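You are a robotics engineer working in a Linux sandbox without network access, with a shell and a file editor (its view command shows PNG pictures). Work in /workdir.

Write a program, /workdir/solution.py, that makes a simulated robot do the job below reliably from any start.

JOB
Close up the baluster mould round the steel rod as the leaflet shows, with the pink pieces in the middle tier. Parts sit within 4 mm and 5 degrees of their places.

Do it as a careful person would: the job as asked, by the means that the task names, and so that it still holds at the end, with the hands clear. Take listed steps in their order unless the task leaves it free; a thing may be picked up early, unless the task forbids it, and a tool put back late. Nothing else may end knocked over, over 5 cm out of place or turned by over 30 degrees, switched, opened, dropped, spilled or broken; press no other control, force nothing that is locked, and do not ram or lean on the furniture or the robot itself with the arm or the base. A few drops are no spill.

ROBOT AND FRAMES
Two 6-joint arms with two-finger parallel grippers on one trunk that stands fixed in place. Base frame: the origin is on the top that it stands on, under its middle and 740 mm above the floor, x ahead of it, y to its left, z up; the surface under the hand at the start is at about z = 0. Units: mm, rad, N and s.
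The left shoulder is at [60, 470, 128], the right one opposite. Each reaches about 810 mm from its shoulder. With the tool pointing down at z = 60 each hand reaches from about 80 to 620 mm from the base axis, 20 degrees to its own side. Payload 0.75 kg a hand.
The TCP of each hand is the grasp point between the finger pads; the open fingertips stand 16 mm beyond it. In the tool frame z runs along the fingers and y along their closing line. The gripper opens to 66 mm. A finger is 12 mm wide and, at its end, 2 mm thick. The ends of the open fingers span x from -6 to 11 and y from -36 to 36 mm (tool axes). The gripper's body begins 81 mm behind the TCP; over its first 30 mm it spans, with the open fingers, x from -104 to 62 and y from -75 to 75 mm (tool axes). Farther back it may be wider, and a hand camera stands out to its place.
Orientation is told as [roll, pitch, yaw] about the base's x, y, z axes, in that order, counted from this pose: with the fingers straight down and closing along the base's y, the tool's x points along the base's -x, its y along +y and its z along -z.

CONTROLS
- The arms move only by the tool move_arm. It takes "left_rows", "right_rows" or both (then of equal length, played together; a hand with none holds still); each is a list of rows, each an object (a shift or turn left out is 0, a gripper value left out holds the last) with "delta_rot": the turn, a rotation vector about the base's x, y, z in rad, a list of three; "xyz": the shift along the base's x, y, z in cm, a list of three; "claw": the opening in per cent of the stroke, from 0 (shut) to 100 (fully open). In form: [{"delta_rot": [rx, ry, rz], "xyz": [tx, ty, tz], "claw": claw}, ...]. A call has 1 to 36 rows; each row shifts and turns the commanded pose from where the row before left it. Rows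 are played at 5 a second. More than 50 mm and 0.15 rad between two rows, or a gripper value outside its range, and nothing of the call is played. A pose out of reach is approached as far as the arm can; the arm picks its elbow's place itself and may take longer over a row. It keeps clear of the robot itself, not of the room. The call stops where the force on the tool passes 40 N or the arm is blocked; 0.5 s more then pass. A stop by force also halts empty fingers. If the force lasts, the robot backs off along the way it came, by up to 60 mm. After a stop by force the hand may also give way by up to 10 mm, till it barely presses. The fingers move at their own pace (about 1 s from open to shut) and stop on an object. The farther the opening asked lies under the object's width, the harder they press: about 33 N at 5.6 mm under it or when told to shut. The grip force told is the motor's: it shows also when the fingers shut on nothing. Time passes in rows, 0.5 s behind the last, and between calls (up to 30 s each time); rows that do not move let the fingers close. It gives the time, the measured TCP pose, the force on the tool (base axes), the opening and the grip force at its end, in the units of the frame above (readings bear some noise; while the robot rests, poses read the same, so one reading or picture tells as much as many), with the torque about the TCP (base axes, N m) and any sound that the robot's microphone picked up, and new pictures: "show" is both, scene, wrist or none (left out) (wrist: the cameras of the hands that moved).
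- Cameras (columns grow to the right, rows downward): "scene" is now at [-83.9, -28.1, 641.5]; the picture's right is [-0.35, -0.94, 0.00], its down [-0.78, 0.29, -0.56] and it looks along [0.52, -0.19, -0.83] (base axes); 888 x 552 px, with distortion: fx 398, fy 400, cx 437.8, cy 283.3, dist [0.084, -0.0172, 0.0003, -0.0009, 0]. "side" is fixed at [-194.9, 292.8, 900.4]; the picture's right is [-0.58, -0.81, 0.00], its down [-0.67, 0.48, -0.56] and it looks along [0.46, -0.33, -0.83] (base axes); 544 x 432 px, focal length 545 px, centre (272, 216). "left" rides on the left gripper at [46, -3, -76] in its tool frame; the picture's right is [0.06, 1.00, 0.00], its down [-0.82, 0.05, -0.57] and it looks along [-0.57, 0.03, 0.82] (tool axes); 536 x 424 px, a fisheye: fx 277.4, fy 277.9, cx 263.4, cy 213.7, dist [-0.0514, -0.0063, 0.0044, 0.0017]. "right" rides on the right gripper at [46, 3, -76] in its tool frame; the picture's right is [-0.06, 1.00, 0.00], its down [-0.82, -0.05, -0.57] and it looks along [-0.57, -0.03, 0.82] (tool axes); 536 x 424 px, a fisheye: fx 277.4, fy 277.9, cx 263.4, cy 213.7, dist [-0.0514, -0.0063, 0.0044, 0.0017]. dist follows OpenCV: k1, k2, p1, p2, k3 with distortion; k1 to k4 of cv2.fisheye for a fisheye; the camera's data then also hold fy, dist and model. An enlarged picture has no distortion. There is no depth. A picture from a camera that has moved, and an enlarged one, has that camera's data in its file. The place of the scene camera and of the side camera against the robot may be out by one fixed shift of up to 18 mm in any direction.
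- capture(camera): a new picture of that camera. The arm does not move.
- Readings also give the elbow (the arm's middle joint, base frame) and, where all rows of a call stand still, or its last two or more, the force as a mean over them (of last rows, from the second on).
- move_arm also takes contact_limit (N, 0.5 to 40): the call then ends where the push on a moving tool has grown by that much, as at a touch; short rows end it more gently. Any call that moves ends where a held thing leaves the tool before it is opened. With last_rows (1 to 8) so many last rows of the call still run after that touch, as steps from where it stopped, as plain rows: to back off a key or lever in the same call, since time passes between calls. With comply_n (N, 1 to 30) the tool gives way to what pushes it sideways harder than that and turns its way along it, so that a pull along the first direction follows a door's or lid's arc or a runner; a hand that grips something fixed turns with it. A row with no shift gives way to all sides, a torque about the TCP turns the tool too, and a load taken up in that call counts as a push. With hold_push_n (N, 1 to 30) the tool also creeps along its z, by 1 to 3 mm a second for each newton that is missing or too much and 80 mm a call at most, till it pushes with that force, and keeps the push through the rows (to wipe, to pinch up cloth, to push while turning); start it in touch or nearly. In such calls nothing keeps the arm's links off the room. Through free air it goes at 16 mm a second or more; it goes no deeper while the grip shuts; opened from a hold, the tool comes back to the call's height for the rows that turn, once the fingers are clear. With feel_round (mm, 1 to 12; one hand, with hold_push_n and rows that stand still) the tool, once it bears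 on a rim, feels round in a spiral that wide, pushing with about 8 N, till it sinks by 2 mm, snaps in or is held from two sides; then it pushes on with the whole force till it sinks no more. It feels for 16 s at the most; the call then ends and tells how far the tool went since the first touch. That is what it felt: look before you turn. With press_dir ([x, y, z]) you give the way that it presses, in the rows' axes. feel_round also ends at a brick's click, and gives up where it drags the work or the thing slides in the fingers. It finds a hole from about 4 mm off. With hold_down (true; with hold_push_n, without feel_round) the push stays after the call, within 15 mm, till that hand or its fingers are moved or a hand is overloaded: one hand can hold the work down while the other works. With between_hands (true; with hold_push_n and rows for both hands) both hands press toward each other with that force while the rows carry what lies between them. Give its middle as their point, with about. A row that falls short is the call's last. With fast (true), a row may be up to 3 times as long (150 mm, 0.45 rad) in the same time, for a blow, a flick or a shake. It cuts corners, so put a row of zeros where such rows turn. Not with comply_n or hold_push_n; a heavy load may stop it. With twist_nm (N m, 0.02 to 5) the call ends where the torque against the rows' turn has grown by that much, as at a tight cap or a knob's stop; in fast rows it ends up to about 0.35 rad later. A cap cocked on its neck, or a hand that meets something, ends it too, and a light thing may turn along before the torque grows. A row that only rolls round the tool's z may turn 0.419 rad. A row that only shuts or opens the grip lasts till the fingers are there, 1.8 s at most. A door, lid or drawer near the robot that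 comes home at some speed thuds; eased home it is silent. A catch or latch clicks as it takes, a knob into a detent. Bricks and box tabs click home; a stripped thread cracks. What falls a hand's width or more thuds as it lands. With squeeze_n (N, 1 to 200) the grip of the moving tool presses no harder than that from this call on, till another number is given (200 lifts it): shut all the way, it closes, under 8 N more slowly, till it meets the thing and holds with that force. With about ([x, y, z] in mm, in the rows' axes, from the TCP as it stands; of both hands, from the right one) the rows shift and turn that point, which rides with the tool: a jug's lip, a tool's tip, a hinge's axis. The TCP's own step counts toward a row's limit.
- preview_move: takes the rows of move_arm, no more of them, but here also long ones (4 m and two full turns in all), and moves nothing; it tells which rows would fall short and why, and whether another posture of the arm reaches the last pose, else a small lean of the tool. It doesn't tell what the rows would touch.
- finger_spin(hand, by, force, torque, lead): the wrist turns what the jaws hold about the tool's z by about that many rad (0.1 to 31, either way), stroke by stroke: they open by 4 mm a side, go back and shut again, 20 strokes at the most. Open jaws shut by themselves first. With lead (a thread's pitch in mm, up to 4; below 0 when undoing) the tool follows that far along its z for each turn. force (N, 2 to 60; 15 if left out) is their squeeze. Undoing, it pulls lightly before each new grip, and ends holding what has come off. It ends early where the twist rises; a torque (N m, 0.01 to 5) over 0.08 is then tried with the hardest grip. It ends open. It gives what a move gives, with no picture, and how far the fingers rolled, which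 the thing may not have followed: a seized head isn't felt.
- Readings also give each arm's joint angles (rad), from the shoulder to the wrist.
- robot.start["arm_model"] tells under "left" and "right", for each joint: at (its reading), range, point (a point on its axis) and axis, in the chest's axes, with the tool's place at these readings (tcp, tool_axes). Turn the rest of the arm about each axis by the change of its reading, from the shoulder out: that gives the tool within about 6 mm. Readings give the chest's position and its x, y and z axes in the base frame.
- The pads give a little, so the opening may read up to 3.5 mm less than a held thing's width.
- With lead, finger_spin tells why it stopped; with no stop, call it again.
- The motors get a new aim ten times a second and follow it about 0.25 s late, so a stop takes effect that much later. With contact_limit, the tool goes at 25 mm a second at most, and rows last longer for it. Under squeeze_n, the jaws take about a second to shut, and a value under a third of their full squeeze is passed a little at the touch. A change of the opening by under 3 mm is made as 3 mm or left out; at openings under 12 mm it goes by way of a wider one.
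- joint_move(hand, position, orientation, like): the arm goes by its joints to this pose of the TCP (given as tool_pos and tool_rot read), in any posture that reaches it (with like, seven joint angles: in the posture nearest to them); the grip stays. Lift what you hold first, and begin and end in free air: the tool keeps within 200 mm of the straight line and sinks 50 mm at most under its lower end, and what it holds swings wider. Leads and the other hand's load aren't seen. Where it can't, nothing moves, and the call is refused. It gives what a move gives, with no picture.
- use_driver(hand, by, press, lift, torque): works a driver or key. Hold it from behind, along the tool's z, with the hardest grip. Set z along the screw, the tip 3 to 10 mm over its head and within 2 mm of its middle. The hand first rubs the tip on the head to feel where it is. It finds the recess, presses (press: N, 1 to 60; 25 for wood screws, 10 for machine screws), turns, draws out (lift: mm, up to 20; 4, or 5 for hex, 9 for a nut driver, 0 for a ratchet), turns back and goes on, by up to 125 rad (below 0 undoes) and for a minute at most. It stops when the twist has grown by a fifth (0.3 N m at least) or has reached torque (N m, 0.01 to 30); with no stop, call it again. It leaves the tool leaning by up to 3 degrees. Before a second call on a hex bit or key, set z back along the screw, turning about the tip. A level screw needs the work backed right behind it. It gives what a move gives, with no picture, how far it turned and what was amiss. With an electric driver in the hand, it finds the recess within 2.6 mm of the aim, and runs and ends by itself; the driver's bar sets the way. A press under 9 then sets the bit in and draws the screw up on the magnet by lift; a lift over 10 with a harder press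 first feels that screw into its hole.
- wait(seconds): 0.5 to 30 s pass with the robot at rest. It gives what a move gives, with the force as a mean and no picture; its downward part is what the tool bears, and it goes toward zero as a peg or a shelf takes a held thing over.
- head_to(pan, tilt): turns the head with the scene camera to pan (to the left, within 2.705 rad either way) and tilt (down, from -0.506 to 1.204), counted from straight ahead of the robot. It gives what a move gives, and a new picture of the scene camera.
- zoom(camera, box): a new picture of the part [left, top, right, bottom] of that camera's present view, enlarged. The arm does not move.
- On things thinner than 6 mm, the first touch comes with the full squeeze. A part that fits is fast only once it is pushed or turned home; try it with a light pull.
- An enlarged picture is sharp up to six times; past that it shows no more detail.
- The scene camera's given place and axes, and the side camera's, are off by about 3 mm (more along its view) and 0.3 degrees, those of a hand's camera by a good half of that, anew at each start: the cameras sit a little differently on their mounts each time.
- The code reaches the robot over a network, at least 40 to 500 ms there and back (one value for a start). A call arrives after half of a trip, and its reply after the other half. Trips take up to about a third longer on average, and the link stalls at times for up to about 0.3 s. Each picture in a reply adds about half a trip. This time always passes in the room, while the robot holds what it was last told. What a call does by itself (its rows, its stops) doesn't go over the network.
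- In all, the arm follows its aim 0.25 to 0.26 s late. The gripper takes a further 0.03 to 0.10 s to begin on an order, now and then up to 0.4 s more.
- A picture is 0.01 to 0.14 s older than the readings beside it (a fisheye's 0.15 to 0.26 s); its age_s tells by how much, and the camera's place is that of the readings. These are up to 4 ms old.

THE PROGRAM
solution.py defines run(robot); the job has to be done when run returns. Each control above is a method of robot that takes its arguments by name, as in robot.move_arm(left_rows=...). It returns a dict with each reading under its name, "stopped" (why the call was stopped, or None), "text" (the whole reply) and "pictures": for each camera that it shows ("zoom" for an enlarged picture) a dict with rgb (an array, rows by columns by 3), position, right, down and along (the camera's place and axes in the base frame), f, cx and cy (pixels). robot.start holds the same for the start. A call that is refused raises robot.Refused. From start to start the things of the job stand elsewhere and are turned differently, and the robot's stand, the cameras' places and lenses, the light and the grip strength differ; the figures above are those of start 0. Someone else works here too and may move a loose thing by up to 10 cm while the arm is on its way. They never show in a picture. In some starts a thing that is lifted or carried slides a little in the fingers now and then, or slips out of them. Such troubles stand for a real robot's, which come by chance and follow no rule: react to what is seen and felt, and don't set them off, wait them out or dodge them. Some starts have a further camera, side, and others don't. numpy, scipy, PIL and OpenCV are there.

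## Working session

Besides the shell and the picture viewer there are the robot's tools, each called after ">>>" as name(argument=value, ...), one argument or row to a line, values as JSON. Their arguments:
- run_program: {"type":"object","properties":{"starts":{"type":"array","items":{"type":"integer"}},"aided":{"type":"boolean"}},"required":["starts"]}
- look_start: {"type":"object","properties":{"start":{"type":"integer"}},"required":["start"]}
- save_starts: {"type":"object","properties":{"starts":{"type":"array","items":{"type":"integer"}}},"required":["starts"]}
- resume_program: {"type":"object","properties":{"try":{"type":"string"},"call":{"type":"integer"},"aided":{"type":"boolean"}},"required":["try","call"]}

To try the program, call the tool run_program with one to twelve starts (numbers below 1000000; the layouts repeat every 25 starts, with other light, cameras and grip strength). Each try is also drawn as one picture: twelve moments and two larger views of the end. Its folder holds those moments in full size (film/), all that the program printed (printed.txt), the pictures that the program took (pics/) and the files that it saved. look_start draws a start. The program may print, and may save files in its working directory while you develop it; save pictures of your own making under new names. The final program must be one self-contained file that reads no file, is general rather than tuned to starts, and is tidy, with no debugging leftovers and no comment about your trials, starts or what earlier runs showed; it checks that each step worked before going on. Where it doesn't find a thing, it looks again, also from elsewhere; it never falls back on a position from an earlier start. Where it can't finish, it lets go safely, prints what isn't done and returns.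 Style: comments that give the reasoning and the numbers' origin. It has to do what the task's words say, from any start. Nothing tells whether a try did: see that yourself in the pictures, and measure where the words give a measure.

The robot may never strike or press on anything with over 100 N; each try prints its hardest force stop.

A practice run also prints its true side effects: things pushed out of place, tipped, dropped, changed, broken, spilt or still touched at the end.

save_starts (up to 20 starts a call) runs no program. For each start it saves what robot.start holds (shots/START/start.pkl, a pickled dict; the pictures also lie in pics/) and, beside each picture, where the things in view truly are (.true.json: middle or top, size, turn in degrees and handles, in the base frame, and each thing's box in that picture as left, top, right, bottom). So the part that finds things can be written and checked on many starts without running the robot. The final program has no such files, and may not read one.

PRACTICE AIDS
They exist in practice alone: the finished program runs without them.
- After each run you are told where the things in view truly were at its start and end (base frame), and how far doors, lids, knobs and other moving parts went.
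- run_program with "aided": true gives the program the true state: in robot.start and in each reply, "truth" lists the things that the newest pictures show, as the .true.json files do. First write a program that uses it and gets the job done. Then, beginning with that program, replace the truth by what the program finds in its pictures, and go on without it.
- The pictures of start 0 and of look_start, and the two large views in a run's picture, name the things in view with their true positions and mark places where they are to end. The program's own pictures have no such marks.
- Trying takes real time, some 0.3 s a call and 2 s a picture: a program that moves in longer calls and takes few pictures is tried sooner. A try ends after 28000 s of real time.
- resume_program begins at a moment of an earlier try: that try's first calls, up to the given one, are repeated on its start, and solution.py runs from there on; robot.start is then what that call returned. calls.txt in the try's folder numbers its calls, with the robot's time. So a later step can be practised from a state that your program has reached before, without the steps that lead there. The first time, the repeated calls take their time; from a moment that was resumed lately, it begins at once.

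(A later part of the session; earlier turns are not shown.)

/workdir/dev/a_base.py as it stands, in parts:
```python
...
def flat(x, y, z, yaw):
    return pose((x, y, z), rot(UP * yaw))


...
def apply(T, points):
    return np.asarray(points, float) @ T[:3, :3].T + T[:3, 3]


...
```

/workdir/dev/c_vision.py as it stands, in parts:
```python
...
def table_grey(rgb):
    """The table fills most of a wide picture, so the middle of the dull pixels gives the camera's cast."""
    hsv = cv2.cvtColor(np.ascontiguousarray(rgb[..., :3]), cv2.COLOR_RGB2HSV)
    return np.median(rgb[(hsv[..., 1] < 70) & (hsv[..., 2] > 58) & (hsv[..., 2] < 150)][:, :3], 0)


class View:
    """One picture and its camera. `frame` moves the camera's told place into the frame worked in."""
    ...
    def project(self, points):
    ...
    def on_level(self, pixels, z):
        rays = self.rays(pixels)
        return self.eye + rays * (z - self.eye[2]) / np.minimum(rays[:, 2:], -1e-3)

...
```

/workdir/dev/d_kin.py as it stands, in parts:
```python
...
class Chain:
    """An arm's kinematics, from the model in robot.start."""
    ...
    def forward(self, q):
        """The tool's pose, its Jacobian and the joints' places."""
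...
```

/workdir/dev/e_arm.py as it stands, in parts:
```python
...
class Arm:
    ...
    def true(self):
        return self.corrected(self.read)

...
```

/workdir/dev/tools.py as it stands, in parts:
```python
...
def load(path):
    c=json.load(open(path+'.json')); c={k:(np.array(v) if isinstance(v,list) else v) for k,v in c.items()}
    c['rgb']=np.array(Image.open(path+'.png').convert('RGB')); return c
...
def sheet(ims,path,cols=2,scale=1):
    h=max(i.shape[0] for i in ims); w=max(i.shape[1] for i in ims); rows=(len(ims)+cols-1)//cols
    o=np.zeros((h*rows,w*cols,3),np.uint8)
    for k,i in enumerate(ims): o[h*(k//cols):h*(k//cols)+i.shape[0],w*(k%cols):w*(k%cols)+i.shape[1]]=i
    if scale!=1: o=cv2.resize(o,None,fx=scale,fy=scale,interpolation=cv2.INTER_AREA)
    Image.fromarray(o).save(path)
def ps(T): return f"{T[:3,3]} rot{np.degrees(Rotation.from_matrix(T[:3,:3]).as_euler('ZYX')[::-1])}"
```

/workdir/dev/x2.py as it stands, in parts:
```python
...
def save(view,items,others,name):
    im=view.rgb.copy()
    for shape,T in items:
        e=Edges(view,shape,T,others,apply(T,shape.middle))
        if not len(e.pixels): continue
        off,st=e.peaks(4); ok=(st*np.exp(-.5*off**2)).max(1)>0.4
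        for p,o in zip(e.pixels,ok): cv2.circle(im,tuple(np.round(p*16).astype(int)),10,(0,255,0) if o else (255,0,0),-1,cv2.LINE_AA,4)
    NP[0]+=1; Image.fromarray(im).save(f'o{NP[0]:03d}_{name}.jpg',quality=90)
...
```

View /workdir/start0/pics/000_scene.png

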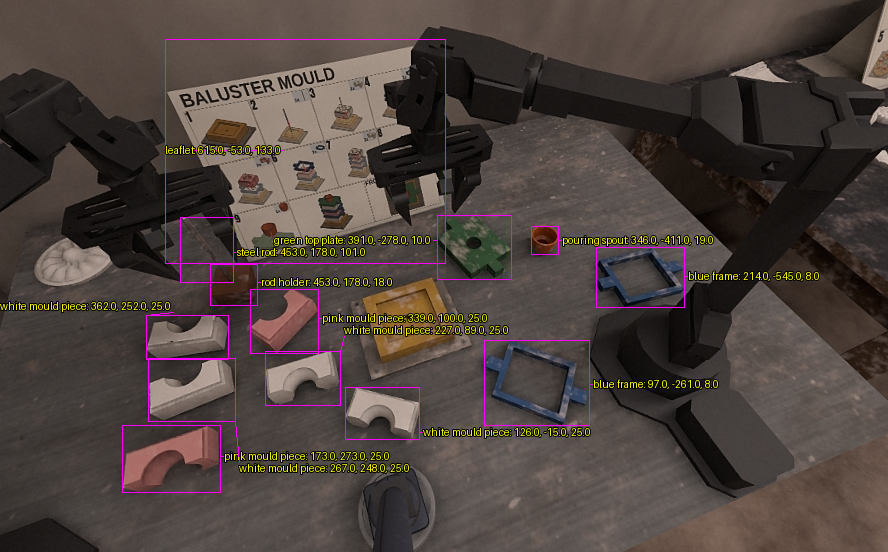

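```bash
cd /workdir; ls runs/007_start4 runs/007_start4/film | head -80; cat runs/007_start4/printed.txt | head -70; ls shots/0 shots/0/pics; cat shots/0/pics/*scene.true.json | head -c 3000
```

```text
runs/007_start4:
calls.txt
film
film.png
o001_hand.jpg
o002_hand.jpg
o003_hand.jpg
o004_held.jpg
o005_held.jpg
o006_scene.jpg
o007_hand.jpg
o008_hand.jpg
o009_hand.jpg
o010_held.jpg
o011_held.jpg
o012_scene.jpg
o013_hand.jpg
o014_hand.jpg
o015_hand.jpg
o016_held.jpg
o017_held.jpg
o018_scene.jpg
o019_hand.jpg
o020_hand.jpg
o021_hand.jpg
o022_held.jpg
o023_held.jpg
o024_scene.jpg
o025_hand.jpg
o026_hand.jpg
o027_hand.jpg
o028_held.jpg
o029_held.jpg
o030_scene.jpg
o031_hand.jpg
o032_hand.jpg
o033_hand.jpg
o034_held.jpg
o035_held.jpg
o036_scene.jpg
pics
printed.txt
solution.py

runs/007_start4/film:
00_0s.png
01_20s.png
02_47s.png
03_63s.png
04_87s.png
05_104s.png
06_133s.png
07_157s.png
08_199s.png
09_235s.png
10_291s.png
11_329s.png
== white 25 15 (-2, 33, 38)
scene [264.8 170.9  -0.4] rot[ -0.1  -0.  -77.7] 0.82
 back 80 True [0.2 0.2] t 5.5 sup 0.63 344 err [-12.1 -12.2  -2.    4.2  -8.8  -0.8] off [-12.2 -12.1  -2.2   4.2  -9.1  -0.8]
 back 35 True [0.5 0.2] t 6.7 sup 0.8 348 err [-5.6 -9.6 -6.5  2.2 -1.2 -1. ] off [ 6.4  2.  -4.4 -1.8  7.4 -0.1]
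 back 0 True [0.7 0.2] t 9.9 sup 0.79 349 err [ -4.8 -10.6  -5.5   2.   -0.9  -1.3] off [ 0.5 -1.6  1.2 -0.   0.4 -0.2]
 grip 22.3 30.1
 lift 0 open 22.3 grasp now [-1.1  2.   0.4  0.9  0.  -4. ] sup 0.79 scene [-0.3 -4.1  0.9 -0.2  0.9  4.3] 0.83 scene-hand [ 0.1 -0.2  0.7 -0.1  0.  -0. ]
 lift 25 open 22.1 grasp now [-1.2  1.9  0.7  1.7  0.3 -3.7] sup 0.8 scene [ 1.1 -5.3 26.6 -0.7  1.4  4.4] 0.83 scene-hand [ 0.8 -0.2  0.3 -0.  -0.1  0.2]
 friction [[ -7.3  -0.8  12.6  37.7 -25.4 -38.1]
 [  1.8  16.    8.2   2.4   2.3   1.8]]
== white 35 15 (-4, 33, 38)
scene [264.2 171.4  -0.4] rot[ -0.1  -0.  -77.8] 0.81
 back 80 True [0.5 0.3] t 7.2 sup 0.81 398 err [ -4.9 -12.6  -4.2   4.1  -0.2  -1.5] off [-0.7 -1.6  0.8  2.2  1.1 -0.6]
 back 35 True [0.7 0.5] t 5.0 sup 0.8 325 err [ -6.6 -11.4  -6.    2.6  -0.3  -1.5] off [-1.3  1.6 -1.5 -1.3  0.   0.5]
 back 0 False [0.9 0.1] t 11.3 sup 0.84 337 err [ -7.  -11.4  -5.8   2.2  -0.5  -1.6] off [-0.5 -0.5 -0.6 -0.3 -0.1 -0.2]
 grip 22.7 30.0
 lift 0 open 22.5 grasp now [-0.5  2.   0.8  1.5 -0.4 -4.3] sup 0.85 scene [-1.  -4.7  1.2 -0.4  1.3  4.5] 0.82 scene-hand [ 0.4 -0.3  0.2 -0.3 -0.1  0. ]
 lift 25 open 21.8 grasp now [-0.9  1.6  1.8  3.8 -0.3 -4.4] sup 0.82 scene [-1.5 -4.9 27.3 -1.1  3.5  4.6] 0.83 scene-hand [ 1.  -0.3  0.1 -0.3 -0.2  0.3]
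 friction [[-11.3   0.9   9.8  44.  -11.9 -54.8]
 [  2.   12.7   8.8   3.    2.2   2. ]]
== white 35 0 (-4, 33, 38)
scene [264.1 170.6   0. ] rot[ -0.   -0.  -77.7] 0.81
 back 80 True [1.5 0.9] t 4.0 sup 0.74 281 err [ -4.5 -13.   -2.3   3.   -1.   -0.9] off [ 0.3 -1.8  3.5  1.8 -0.   0.7]
 back 35 False [1.  0.3] t 11.6 sup 0.86 227 err [ -5.4 -12.9  -3.4   2.2  -0.7  -1.3] off [-1.2  0.7 -1.3 -0.7  0.2 -0.7]
 back 0 False [1.5 0.3] t 11.4 sup 0.89 237 err [ -6.2 -13.1  -3.7   1.7  -0.7  -1.5] off [-2.1  0.2 -1.1 -0.2  0.1 -0.3]
 grip 22.5 29.2
 lift 0 open 22.5 grasp now [-1.5  1.5  0.3 -0.2 -0.2 -0.8] sup 0.91 scene [-0.4 -1.1  0.1  0.  -0.1  0.9] 0.77 scene-hand [ 0.3 -0.1  0.2 -0.2 -0.1  0. ]
 lift 25 open 22.1 grasp now [-1.9  2.3  1.1 -2.6  0.  -1.8] sup 0.91 scene [ 4.5 -2.3 22.9  0.1 -3.1  1.9] 0.77 scene-hand [ 1.4  0.3 -0.1 -0.2 -0.3  0.2]
 friction [[-10.6   1.9  18.6  63.8 -16.1 -72. ]
 [  2.1  15.4   6.8   4.4   2.3   2.2]]
== pink 25 10 (-2, 34.5, 38)
scene [209.8 315.3  -0.9] rot[   0.     0.  -101.2] 0.83
 back 80 True [2.9 0.7] t 4.0 sup 0.78 342 err [-3.7 -7.3 -5.8  2.7 -0.4 -0.7] off [ 0.2  3.2 -3.4  1.   1.1  0.5]
 back 35 True [0.3 0.1] t 5.1 sup 0.84 342 err [-3.9 -7.8 -5.1  2.7 -0.5 -1.1] off [-0.  -0.2  0.9  0.  -0.2 -0.4]
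 back 0 True [0.3 0.1] t 9.6 sup 0.83 341 err [-4.  -8.4 -4.8  2.4 -0.6 -1.4] off [-0.1 -0.5  0.1 -0.2 -0.1 -0.2]
 grip 19.7 30.4
 lift 0 open 19.7 grasp now [-1.   0.1  0.5  5.4 -0.4  0.2] sup 0.67 scene [-1.9  0.1  1.7  0.3  1.6 -0.3] 0.86 scene-hand [ 2.7 -1.2 -1.4 -1.3 -3.5 -0. ]
 lift 25 open 13.4 grasp now [ 0.4 -5.8  5.2 30.5  9.4 -2.4] sup 0.81 scene [-19.7  -5.4  45.3  -3.6  31.9   2.9] 0.86 scene-hand [ 0.1 -0.   0.6  0.   0.3  0.4]
 friction [[-30.   14.3   9.2  54.7 -17.9 -71.3]
 [  0.6  12.4   7.4   2.8   2.4   2.2]]
== pink 35 10 (-4, 34.5, 38)
scene [213.4 309.4  -0.3] rot[  -0.    -0.  -100.8] 0.83
 back 80 True [1.1 0.3] t 4.0 sup 0.76 391 err [ -5.9 -10.2  -4.3   4.   -0.   -1.3] off [-2.5 -1.2  0.6  1.3  0.2 -0.5]
 back 35 True [0.9 0.3] t 6.6 sup 0.92 318 err [-6.8 -9.3 -5.3  3.1  0.  -1.5] off [-0.1  1.1 -0.9 -0.9 -0.  -0.5]
 back 0 True [0.5 0.3] t 6.5 sup 0.84 342 err [-6.7 -9.3 -5.4  2.7 -0.1 -1.7] off [-0.  -0.1  0.  -0.2  0.  -0.2]
 grip 20.8 30.1
 lift 0 open 20.6 grasp now [-0.8  0.2  0.1  1.1  0.   1.1] sup 0.87 scene [-1.   0.8  1.2  0.3  1.4 -1.3] 0.86 scene-hand [-0.2 -0.   0.2 -0.1  0.3 -0.2]
 lift 25 open 17.6 grasp now [-0.5 -1.8  2.5 13.9  8.7  1.7] sup 0.85 scene [-10.7  -4.1  35.4  -6.1  15.9  -1.4] 0.85 scene-hand [ 0.4  0.   0.3 -0.3  0.4  0.2]
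 friction [[ -7.7  15.8   5.1  33.7 -15.  -40.1]
 [  2.   12.3   6.6   3.2   2.6   2.2]]
== pink 35 0 (-4, 34.5, 38)
scene [213.9 306.2  -0.7] rot[  0.  -0. -99.] 0.83
 back 80 True [1.  0.3] t 4.0 sup 0.75 285 err [ -6.1 -10.1  -4.5   3.9   0.1  -0.9] off [-0.  -1.4  1.9  1.4 -0.1  0.3]
 back 35 True [1.  0.2] t 11.5 sup 0.84 233 err [-6.3 -9.6 -5.5  3.1  0.3 -1.4] off [ 0.5  1.2 -0.8 -0.8 -0.1 -0.4]
 back 0 False [0.9 0.1] t 11.2 sup 0.88 243 err [-6.8 -9.9 -5.5  2.6  0.2 -1.6] off [ 0.6 -0.  -0.4 -0.5  0.  -0.3]
 grip 19.1 29.9
 lift 0 open 19.1 grasp now [-0.3  0.8  0.3  0.4  0.   2.6] sup 0.84 scene [-0.7  1.9  0.8  0.1  0.4 -2.8] 0.87 scene-hand [ 0.3 -0.4  0.6 -0.2 -0.  -0. ]
 lift 25 open 19.1 grasp now [-0.3  0.9  0.2  0.6  0.   2.6] sup 0.85 scene [ 1.4  2.6 24.   0.1  0.3 -2.8] 0.88 scene-hand [ 1.3  0.1 -0.  -0.1 -0.1  0.3]
 friction [[-18.4  18.9   1.7  28.5  -5.4 -42.3]
 [  2.4   9.8   7.4   2.5   3.    2.2]]
shots/0:
pics
start.pkl

shots/0/pics:
000_left.json
000_left.png
000_left.true.json
000_right.json
000_right.png
000_right.true.json
000_scene.json
000_scene.png
000_scene.true.json
000_side.json
000_side.png
000_side.true.json
{"time_s": 0.0, "things": [{"name": "steel rod", "centre": [453.0, 178.0, 101.0], "size": [8.0, 8.0, 190.0], "yaw": -101.0, "tilt": 0, "foot_top_z": [6.0, 196.0], "box": [180, 217, 233, 282]}, {"name": "white mould piece", "centre": [126.0, -15.0, 25.0], "size": [100.0, 44.0, 50.0], "yaw": -124.0, "tilt": 0, "foot_top_z": [0.0, 50.0], "box": [345, 387, 419, 439]}, {"name": "white mould piece", "centre": [362.0, 252.0, 25.0], "size": [100.0, 44.0, 50.0], "yaw": 79.0, "tilt": 0, "foot_top_z": [0.0, 50.0], "box": [146, 315, 228, 359]}, {"name": "blue frame", "centre": [97.0, -261.0, 8.0], "size": [164.0, 102.0, 15.0], "yaw": -132.0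, "tilt": 0, "foot_top_z": [0.0, 15.0], "box": [484, 340, 589, 425]}, {"name": "pink mould piece", "centre": [173.0, 273.0, 25.0], "size": [100.0, 44.0, 50.0], "yaw": -91.0, "tilt": 0, "foot_top_z": [0.0, 50.0], "box": [122, 425, 220, 492]}, {"name": "pink mould piece", "centre": [339.0, 100.0, 25.0], "size": [100.0, 44.0, 50.0], "yaw": 127.0, "tilt": 0, "foot_top_z": [0.0, 50.0], "box": [250, 289, 318, 353]}, {"name": "blue frame", "centre": [214.0, -545.0, 8.0], "size": [164.0, 102.0, 15.0], "yaw": -95.0, "tilt": 0, "foot_top_z": [0.0, 15.0], "box": [596, 247, 684, 307]}, {"name": "white mould piece", "centre": [227.0, 89.0, 25.0], "size": [100.0, 44.0, 50.0], "yaw": -92.0, "tilt": 0, "foot_top_z": [0.0, 50.0], "box": [265, 351, 340, 405]}, {"name": "white mould piece", "centre": [267.0, 248.0, 25.0], "size": [100.0, 44.0, 50.0], "yaw": 95.0, "tilt": 0, "foot_top_z": [0.0, 50.0], "box": [148, 358, 235, 421]}, {"name": "green top plate", "centre": [391.0, -278.0, 10.0], "size": [164.0, 102.0, 20.0], "yaw": 15.0, "tilt": 0, "foot_top_z": [0.0, 20.0], "box": [437, 215, 511, 279]}, {"name": "pouring spout", "centre": [346.0, -411.0, 19.0], "size": [52.0, 52.0, 38.0], "yaw": 145.0, "tilt": 0, "foot_top_z": [0.0, 38.0], "box": [531, 226, 558, 254]}, {"name": "rod holder", "centre": [453.0, 178.0, 18.0], "size": [60.0, 60.0, 36.0], "yaw": -101.0, "tilt": 0, "foot_top_z": [0.0, 36.0], "box": [210, 264, 257, 305]}, {"name": "leaflet", "centre": [615.0, -53.0, 133.0], "size": [420.0, 193.0, 265.0], "yaw": -88.0, "tilt": 0, "foot_top_z": [0.0, 265.0], "box": [165, 39, 445, 263]}]}
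```

```bash
cd /workdir; python3 -c "
from PIL import Image
a=[Image.open('runs/007_start4/'+n) for n in ('o033_hand.jpg','o035_held.jpg','o036_scene.jpg','o012_scene.jpg')]
o=Image.new('RGB',(1776,980))
o.paste(a[0],(0,0));o.paste(a[1],(540,0));o.paste(a[2],(0,430));o.paste(a[3],(888,430))
o.save('v/t.jpg')"; ls v | head -100
```

```text
a.png
b.png
c.png
obs.pkl
t.jpg
```

View /workdir/v/t.jpg

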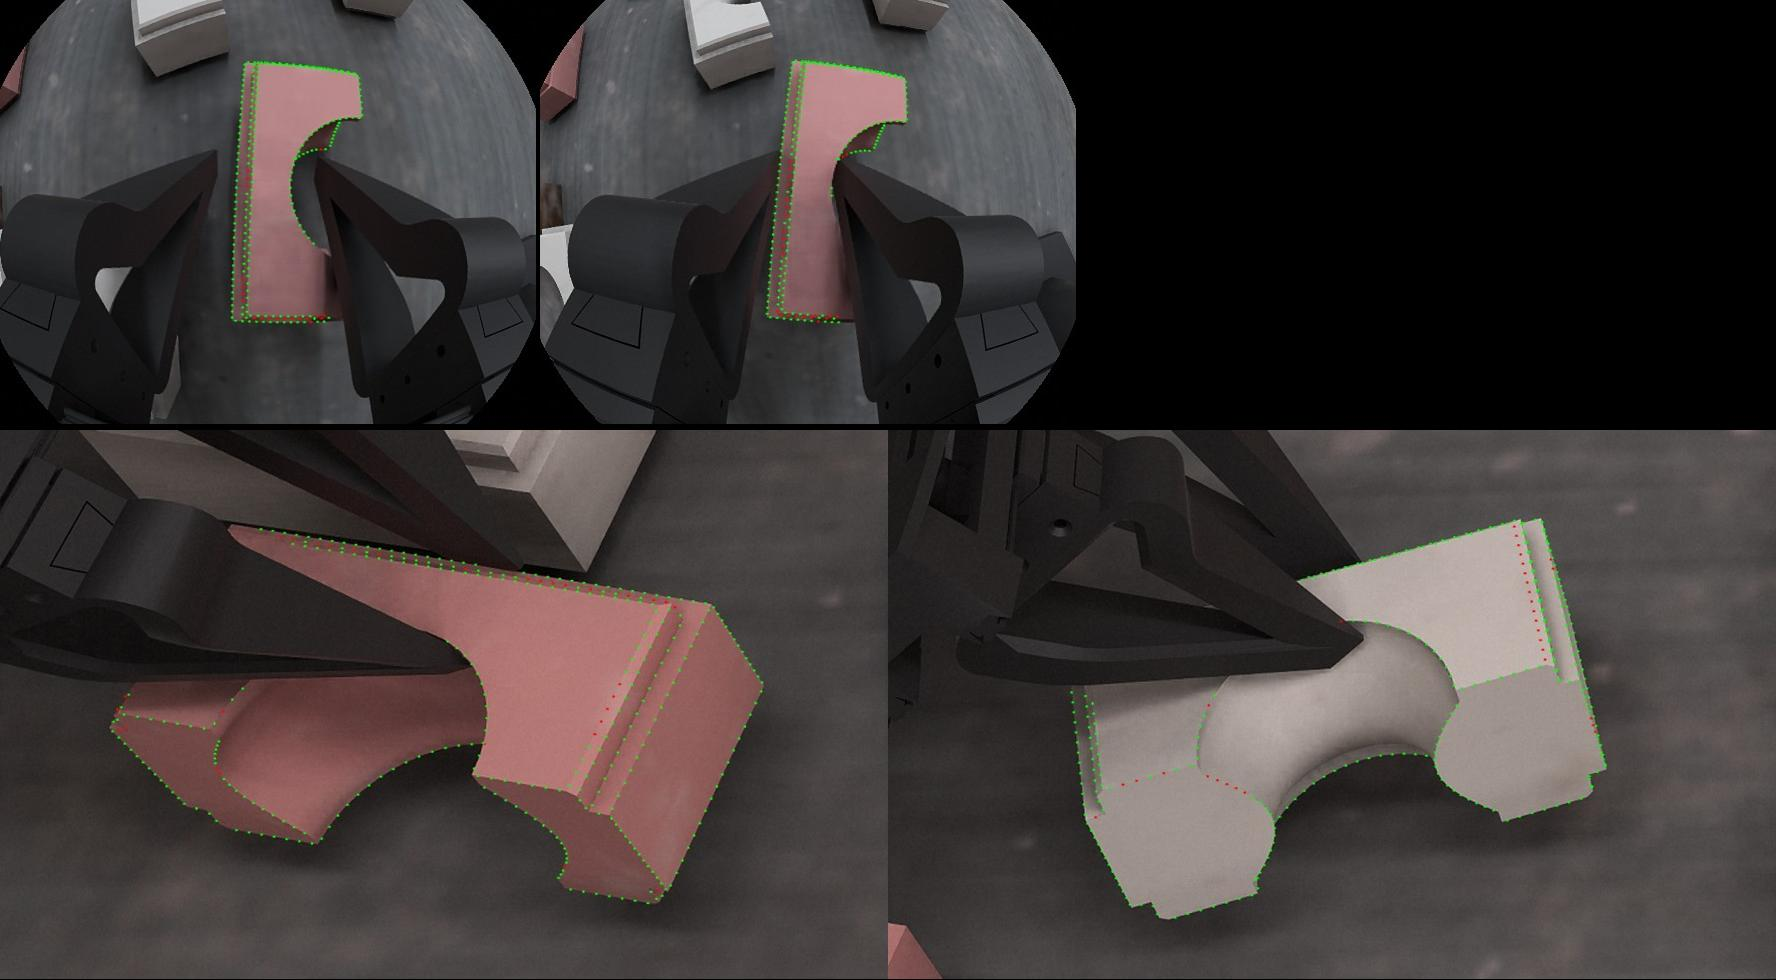

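```bash
cd /workdir; cat > /tmp/a.py <<'E'
exec(open('/workdir/dev/tools.py').read())
import pickle
s=pickle.load(open('shots/0/start.pkl','rb'))
print(s.keys())
for side in('left','right'):
    c=Chain(s,side); print(c.limits.T); T,J,P=c.forward(np.zeros(6)); print(P, ps(T)); print(J[3:].T)
for n in range(13):
    s=pickle.load(open(f'shots/{n}/start.pkl','rb'))
    t=json.load(open(f'shots/{n}/pics/000_scene.true.json'))['things']
    print(n,'cam',np.round(s['pictures']['scene']['position']),np.round(s['head pan, tilt'],2),s['pictures']['scene']['rgb'].shape,round(s['pictures']['scene']['f']),'chest',np.round(s['chest position']),len(t))
    print('   ',' '.join(f"{x['name'].split()[0][:3]}({x['centre'][0]:.0f},{x['centre'][1]:.0f},{x['yaw']:.0f})" for x in sorted(t,key=lambda x:x['name']) if x['name']!='steel rod'))
E
python3 /tmp/a.py
```

```text
dict_keys(['stopped', 'text', 'time_s', 'left_tool_pos', 'left_tool_rot', 'left_ft_force', 'left_torque', 'left_opening', 'left_finger_force', 'left_joint angles', 'left_elbow', 'right_tool_pos', 'right_tool_rot', 'right_ft_force', 'right_torque', 'right_opening', 'right_finger_force', 'right_joint angles', 'right_elbow', 'chest position', 'chest axes', 'head pan, tilt', 'pictures', 'arm_model'])
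[[-3.05 -1.82  0.03 -3.05 -1.83 -3.05]
 [ 3.05  1.22  3.11  3.05  2.2   3.05]]
[[ 60.   470.1   80.1 ]
 [ 60.   470.1  128.1 ]
 [119.54 470.12 428.17]
 [119.54 470.07 628.17]
 [119.59 470.12 728.16]
 [119.55 470.13 832.87]] [119.5  470.11 927.88] rot[-0.01 -0.04 -0.05]
[[ 0.  0. -1.]
 [-0.  1.  0.]
 [-0.  1. -0.]
 [-0. -0. -1.]
 [ 0.  1. -0.]
 [-0. -0. -1.]]
[[-3.05 -1.82  0.03 -3.05 -1.83 -3.05]
 [ 3.05  1.22  3.11  3.05  2.2   3.05]]
[[  60.   -469.9    80.1 ]
 [  60.   -469.9   128.1 ]
 [ 119.55 -469.91  428.1 ]
 [ 119.48 -469.86  628.06]
 [ 119.5  -469.87  728.07]
 [ 119.44 -469.89  832.78]] [ 119.36 -469.96  927.79] rot[ 0.   -0.05  0.05]
[[ 0.  0.  1.]
 [ 0.  1.  0.]
 [ 0.  1.  0.]
 [-0.  0.  1.]
 [-0.  1. -0.]
 [-0. -0.  1.]]
0 cam [-84. -28. 642.] [-0.35  0.98] (552, 888, 3) 398 chest [  0.   0. 128.] 13
    blu(97,-261,-132) blu(214,-545,-95) gre(391,-278,15) lea(615,-53,-88) pin(173,273,-91) pin(339,100,127) pou(346,-411,145) rod(453,178,-101) whi(126,-15,-124) whi(362,252,79) whi(227,89,-92) whi(267,248,95)
1 cam [-84. -28. 641.] [-0.35  0.98] (552, 888, 3) 435 chest [  0.   0. 128.] 13
    blu(96,-181,99) blu(320,-508,53) gre(469,-285,-94) lea(647,-154,-88) pin(255,258,-73) pin(372,75,127) pou(554,-529,-34) rod(531,145,-71) whi(168,84,-98) whi(422,208,91) whi(245,80,-87) whi(341,251,94)
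2 cam [-84. -12. 637.] [-0.15  1.03] (552, 888, 3) 455 chest [ -0.   0. 128.] 13
    blu(123,-159,-65) blu(313,-425,-143) gre(477,-232,-97) lea(660,-123,-88) pin(175,170,-121) pin(511,-27,83) pou(602,-394,-37) rod(497,216,-53) whi(135,11,-101) whi(393,199,95) whi(272,84,-82) whi(303,260,95)
3 cam [-84. -21. 639.] [-0.27  1.01] (552, 888, 3) 408 chest [ -0.   0. 128.] 13
    blu(128,-229,-121) blu(371,-465,-66) gre(459,-196,-103) lea(664,-128,-87) pin(113,227,-108) pin(352,63,78) pou(612,-468,-38) rod(508,132,-99) whi(107,-35,-117) whi(404,202,60) whi(190,89,-105) whi(309,245,83)
4 cam [-72.  -3. 650.] [-0.04  0.87] (552, 888, 3) 356 chest [  0.  -0. 128.] 14
    blu(275,-183,-15) blu(249,-396,-161) dry(680,550,-90) gre(466,-203,-93) lea(646,63,-93) pin(234,323,-101) pin(467,159,101) pou(473,-2,-168) rod(482,307,-88) whi(157,144,-93) whi(413,364,89) whi(289,187,-78) whi(322,360,79)
5 cam [-75. -11. 647.] [-0.13  0.91] (552, 888, 3) 439 chest [  0.  -0. 128.] 13
    blu(488,-39,89) blu(260,-379,-90) gre(447,-276,-31) lea(662,49,-89) pin(173,301,-101) pin(449,145,89) pou(428,-415,-145) rod(501,258,-68) whi(166,153,-102) whi(398,342,78) whi(322,202,-88) whi(316,376,100)
6 cam [-85. -27. 640.] [-0.35  1.  ] (552, 888, 3) 432 chest [ -0.   0. 128.] 13
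    blu(97,-212,-66) blu(246,-441,-175) gre(436,-271,-175) lea(663,-11,-90) pin(116,159,-107) pin(509,15,99) pou(362,-555,155) rod(504,141,-100) whi(186,-25,-86) whi(398,254,113) whi(259,103,-117) whi(316,254,87)
7 cam [-80. -19. 643.] [-0.24  0.96] (552, 888, 3) 420 chest [ -0.   0. 128.] 13
    blu(93,-231,-70) blu(257,-457,121) gre(550,-457,179) lea(623,-91,-95) pin(113,232,-77) pin(391,74,97) pou(397,-595,123) rod(515,188,-113) whi(186,6,-97) whi(419,203,95) whi(307,94,-66) whi(310,242,91)
8 cam [-79.  -2. 641.] [-0.02  0.98] (552, 888, 3) 408 chest [  0.  -0. 128.] 13
    blu(134,-58,-85) blu(196,-329,49) gre(492,-169,-101) lea(656,157,-91) pin(230,382,-93) pin(442,122,111) pou(454,-388,-28) rod(471,232,-84) whi(204,191,-113) whi(408,412,84) whi(306,241,-82) whi(315,426,79)
9 cam [-94. -19. 630.] [-0.28  1.12] (552, 888, 3) 333 chest [ -0.   0. 128.] 13
    blu(129,-151,18) blu(264,-339,-156) gre(458,-303,-90) lea(658,-173,-92) pin(109,208,-82) pin(454,-3,118) pou(526,-563,113) rod(548,171,-77) whi(140,17,-122) whi(427,197,89) whi(255,111,-89) whi(302,237,100)
10 cam [-83. -16. 639.] [-0.2   1.01] (552, 888, 3) 455 chest [ -0.  -0. 128.] 13
    blu(86,-218,79) blu(546,-417,-66) gre(384,-251,-85) lea(600,-54,-88) pin(150,246,-106) pin(421,67,71) pou(347,-506,-47) rod(439,188,-91) whi(133,75,-88) whi(359,273,98) whi(239,145,-99) whi(260,313,87)
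11 cam [-78.  -9. 643.] [-0.11  0.96] (552, 888, 3) 377 chest [  0.   0. 128.] 13
    blu(158,-98,-88) blu(233,-320,35) gre(437,-191,107) lea(657,39,-91) pin(148,242,-55) pin(457,196,117) pou(589,-347,-180) rod(541,308,-71) whi(178,94,-113) whi(408,321,102) whi(307,203,-76) whi(313,343,95)
12 cam [-80.   6. 641.] [0.08 0.98] (552, 888, 3) 444 chest [  0.   0. 128.] 13
    blu(237,-109,177) blu(125,-277,35) gre(423,-130,94) lea(627,14,-86) pin(162,327,-59) pin(415,271,77) pou(550,-304,-155) rod(519,301,-57) whi(183,202,-80) whi(388,396,86) whi(312,234,-106) whi(305,399,90)
```

```bash
cd /workdir; python3 -c "
exec(open('/workdir/dev/tools.py').read())
sheet([np.array(Image.open(f'shots/{n}/pics/000_scene.png').convert('RGB')) for n in range(1,13)],'v/a.png',3,0.66)"
```

```text
(no output)
```

View /workdir/v/a.png

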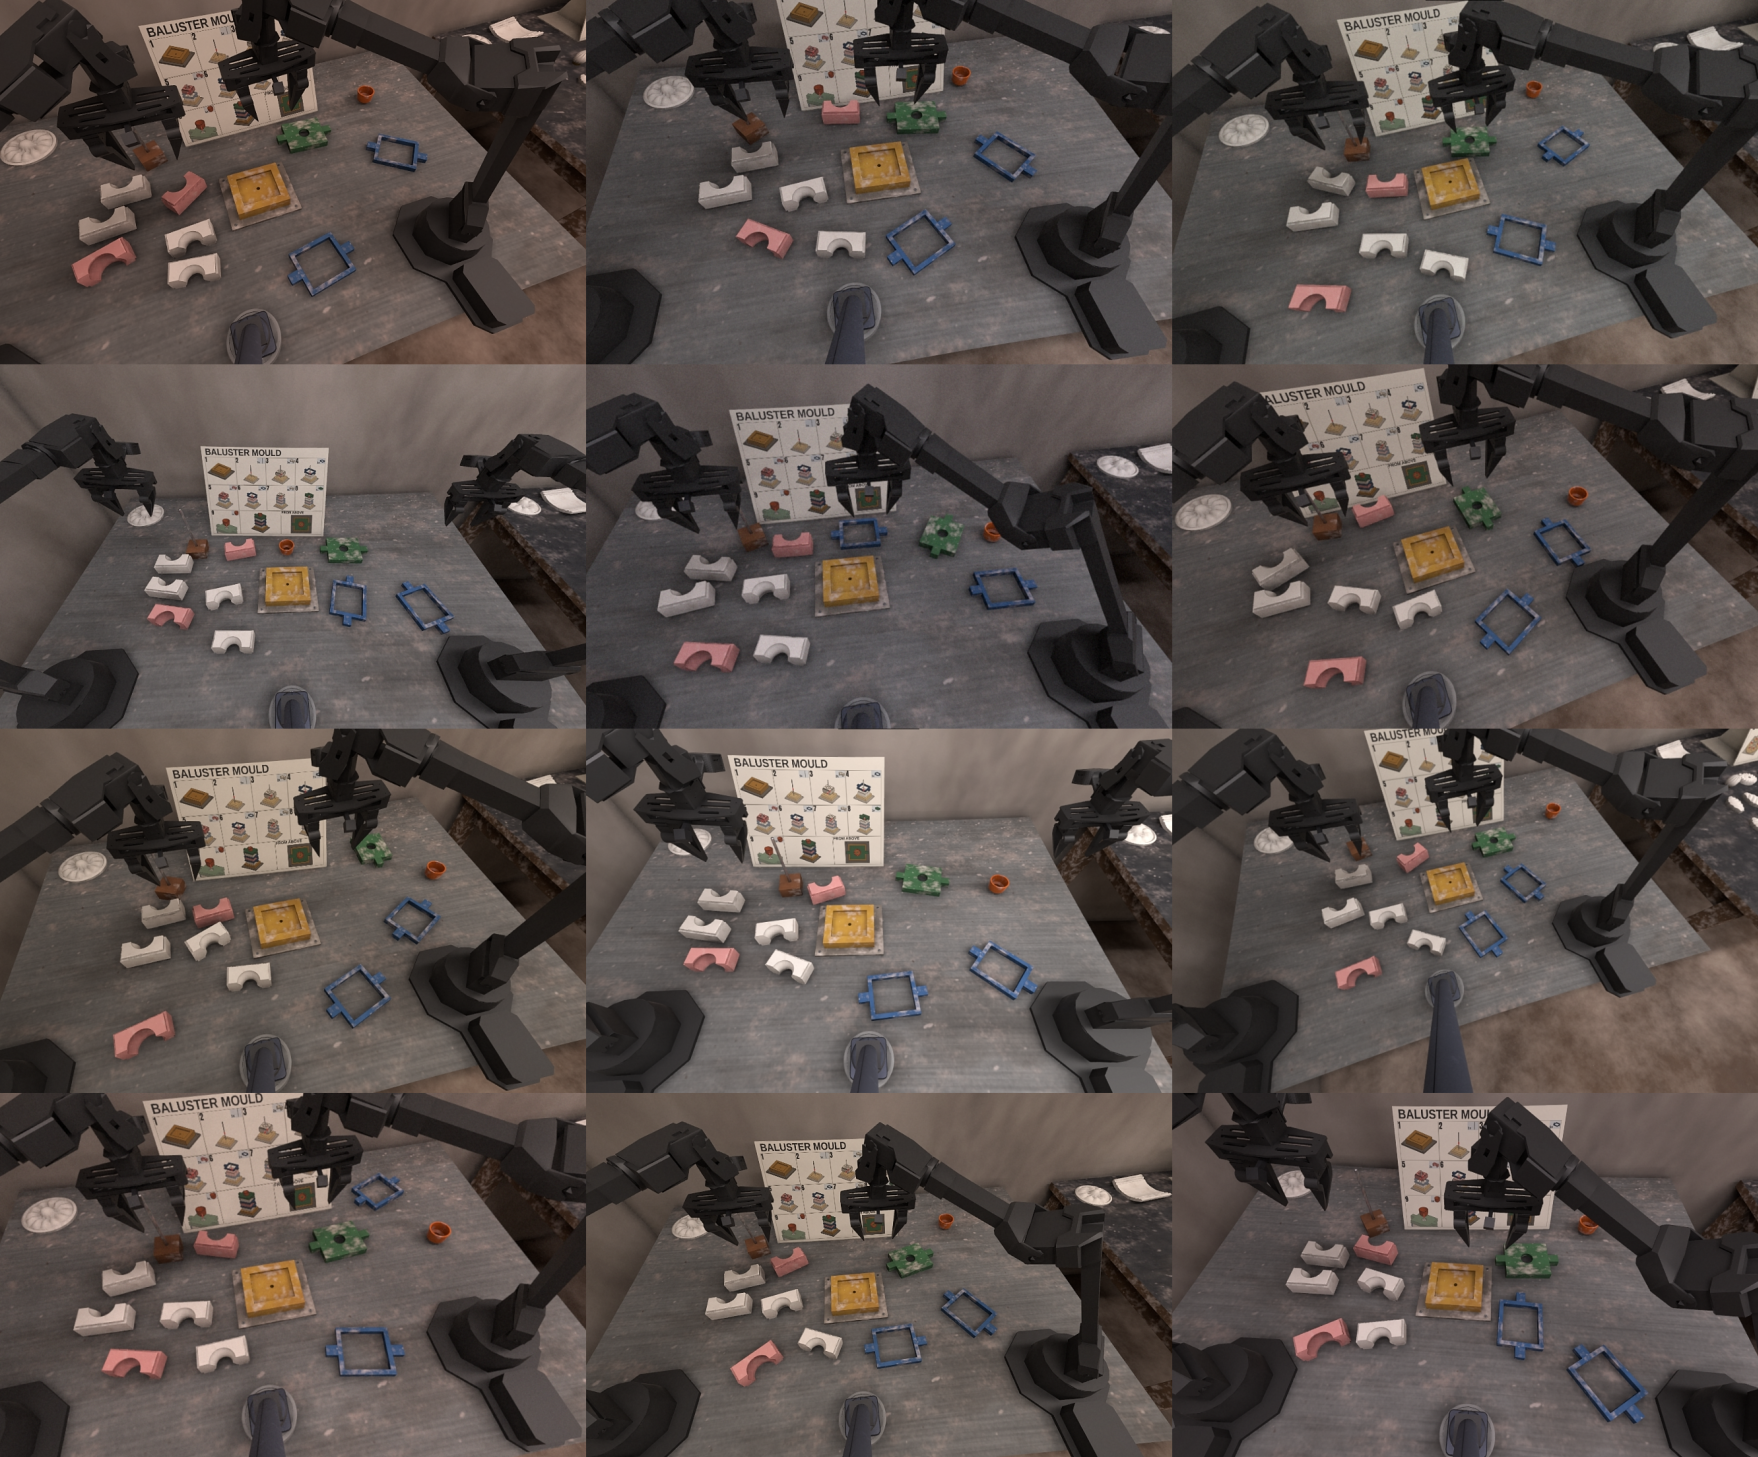

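```bash
cd /workdir; cat > /tmp/a.py <<'E'
exec(open('/workdir/dev/tools.py').read())
for n in (4,8):
    c=load(f'shots/{n}/pics/000_scene'); v=View(c,grey=table_grey(c['rgb']))
    m=cv2.inRange(v.hsv,np.array([15.,0.04,1.25]),np.array([70.,0.3,9]))
    k,lab,st,_=cv2.connectedComponentsWithStats(m); i=1+st[1:,4].argmax()
    cs,_=cv2.findContours((lab==i).astype(np.uint8),cv2.RETR_EXTERNAL,cv2.CHAIN_APPROX_NONE)
    q=cv2.approxPolyDP(cv2.convexHull(cs[0]),6,True)[:,0].astype(float)
    print(q.tolist(), np.percentile(v.hsv[lab==i],[5,50,95],axis=0))
    print(v.on_level(q,0)); print(v.on_level(q,265))
    print([x for x in json.load(open(f'shots/{n}/pics/000_scene.true.json'))['things'] if x['name']=='leaflet'])
E
python3 /tmp/a.py; python3 -c "
from PIL import Image
a=Image.open('/workdir/shots/4/pics/000_side.png') if __import__('os').path.exists('/workdir/shots/4/pics/000_side.png') else None
print(a)"; ls shots/*/pics/000_side.png
```

```text
[[639.0, 0.0], [521.0, 113.0], [443.0, 125.0], [421.0, 67.0], [410.0, 0.0]] [[17.17  0.04  1.26]
 [24.77  0.05  1.31]
 [33.39  0.07  1.38]]
[[ 2660.85 -1322.6      0.  ]
 [ 1309.36  -371.99     0.  ]
 [ 1232.4    -69.13     0.  ]
 [ 1762.65     8.34     0.  ]
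 [ 2794.95    69.61     0.  ]]
[[1547.58 -784.98  265.  ]
 [ 746.74 -221.69  265.  ]
 [ 701.14  -42.23  265.  ]
 [1015.34    3.68  265.  ]
 [1627.04   39.98  265.  ]]
[{'name': 'leaflet', 'centre': [646.0, 63.0, 133.0], 'size': [420.0, 193.0, 265.0], 'yaw': -93.0, 'tilt': 0, 'foot_top_z': [0.0, 265.0], 'box': [304, 124, 498, 261]}]
[[550.0, 2.0], [541.0, 43.0], [452.0, 95.0], [323.0, 42.0], [346.0, 0.0]] [[21.92  0.05  1.26]
 [26.07  0.06  1.31]
 [30.38  0.07  1.38]]
[[1459.78 -404.77    0.  ]
 [1209.7  -337.93    0.  ]
 [ 958.61  -61.82    0.  ]
 [1225.83  314.08    0.  ]
 [1488.21  270.1     0.  ]]
[[ 824.06 -238.2   265.  ]
 [ 677.3  -198.97  265.  ]
 [ 529.95  -36.94  265.  ]
 [ 686.77  183.65  265.  ]
 [ 840.74  157.85  265.  ]]
[{'name': 'leaflet', 'centre': [656.0, 157.0, 133.0], 'size': [420.0, 193.0, 265.0], 'yaw': -91.0, 'tilt': 0, 'foot_top_z': [0.0, 265.0], 'box': [214, 38, 452, 211]}]
<PIL.PngImagePlugin.PngImageFile image mode=RGB size=544x432 at 0x7F1E536696A0>
shots/0/pics/000_side.png
shots/1/pics/000_side.png
shots/10/pics/000_side.png
shots/11/pics/000_side.png
shots/12/pics/000_side.png
shots/2/pics/000_side.png
shots/3/pics/000_side.png
shots/4/pics/000_side.png
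shots/5/pics/000_side.png
shots/6/pics/000_side.png
shots/7/pics/000_side.png
shots/8/pics/000_side.png
shots/9/pics/000_side.png
```

```bash
cd /workdir; cat > /tmp/a.py <<'E'
exec(open('/workdir/dev/tools.py').read())
ims=[]
for n in (4,8,10):
    c=load(f'shots/{n}/pics/000_scene'); v=View(c,grey=table_grey(c['rgb']))
    b=[x for x in json.load(open(f'shots/{n}/pics/000_scene.true.json'))['things'] if x['name']=='leaflet'][0]
    x0,y0,x1,y1=b['box']; 
    print(n,b, 'paper',np.percentile(v.hsv[y0+20:y1-10,x0+20:x1-20].reshape(-1,3),[25,50,75,90],axis=0).round(2).tolist())
    T=flat(*b['centre'][:2],0,np.radians(b['yaw']))
    im=cv2.resize(v.rgb,None,fx=2,fy=2)
    for P,col in (((210,-96,0),(255,0,0)),((-210,-96,0),(255,0,0)),((210,96,265),(0,255,0)),((-210,96,265),(0,255,0)),((210,30,265),(0,0,255)),((-210,30,265),(0,0,255))):
        cv2.circle(im,tuple((v.project(apply(T,P))*2).astype(int).tolist()),3,col,-1)
    ims.append(im[:600,300:1200])
ims.append(np.array(Image.open('shots/8/pics/000_side.png').convert('RGB')))
sheet(ims,'v/a.png',2)
E
python3 /tmp/a.py
```

```text
4 {'name': 'leaflet', 'centre': [646.0, 63.0, 133.0], 'size': [420.0, 193.0, 265.0], 'yaw': -93.0, 'tilt': 0, 'foot_top_z': [0.0, 265.0], 'box': [304, 124, 498, 261]} paper [[54.77, 0.03, 1.36], [69.25, 0.03, 1.79], [79.61, 0.06, 1.87], [106.41, 0.23, 1.9]]
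8 {'name': 'leaflet', 'centre': [656.0, 157.0, 133.0], 'size': [420.0, 193.0, 265.0], 'yaw': -91.0, 'tilt': 0, 'foot_top_z': [0.0, 265.0], 'box': [214, 38, 452, 211]} paper [[48.95, 0.03, 1.35], [56.1, 0.03, 1.78], [61.41, 0.06, 1.88], [90.69, 0.22, 1.94]]
10 {'name': 'leaflet', 'centre': [600.0, -54.0, 133.0], 'size': [420.0, 193.0, 265.0], 'yaw': -88.0, 'tilt': 0, 'foot_top_z': [0.0, 265.0], 'box': [215, -5, 504, 214]} paper [[33.89, 0.04, 0.75], [46.89, 0.05, 1.51], [53.68, 0.08, 1.87], [95.23, 0.18, 1.92]]
```

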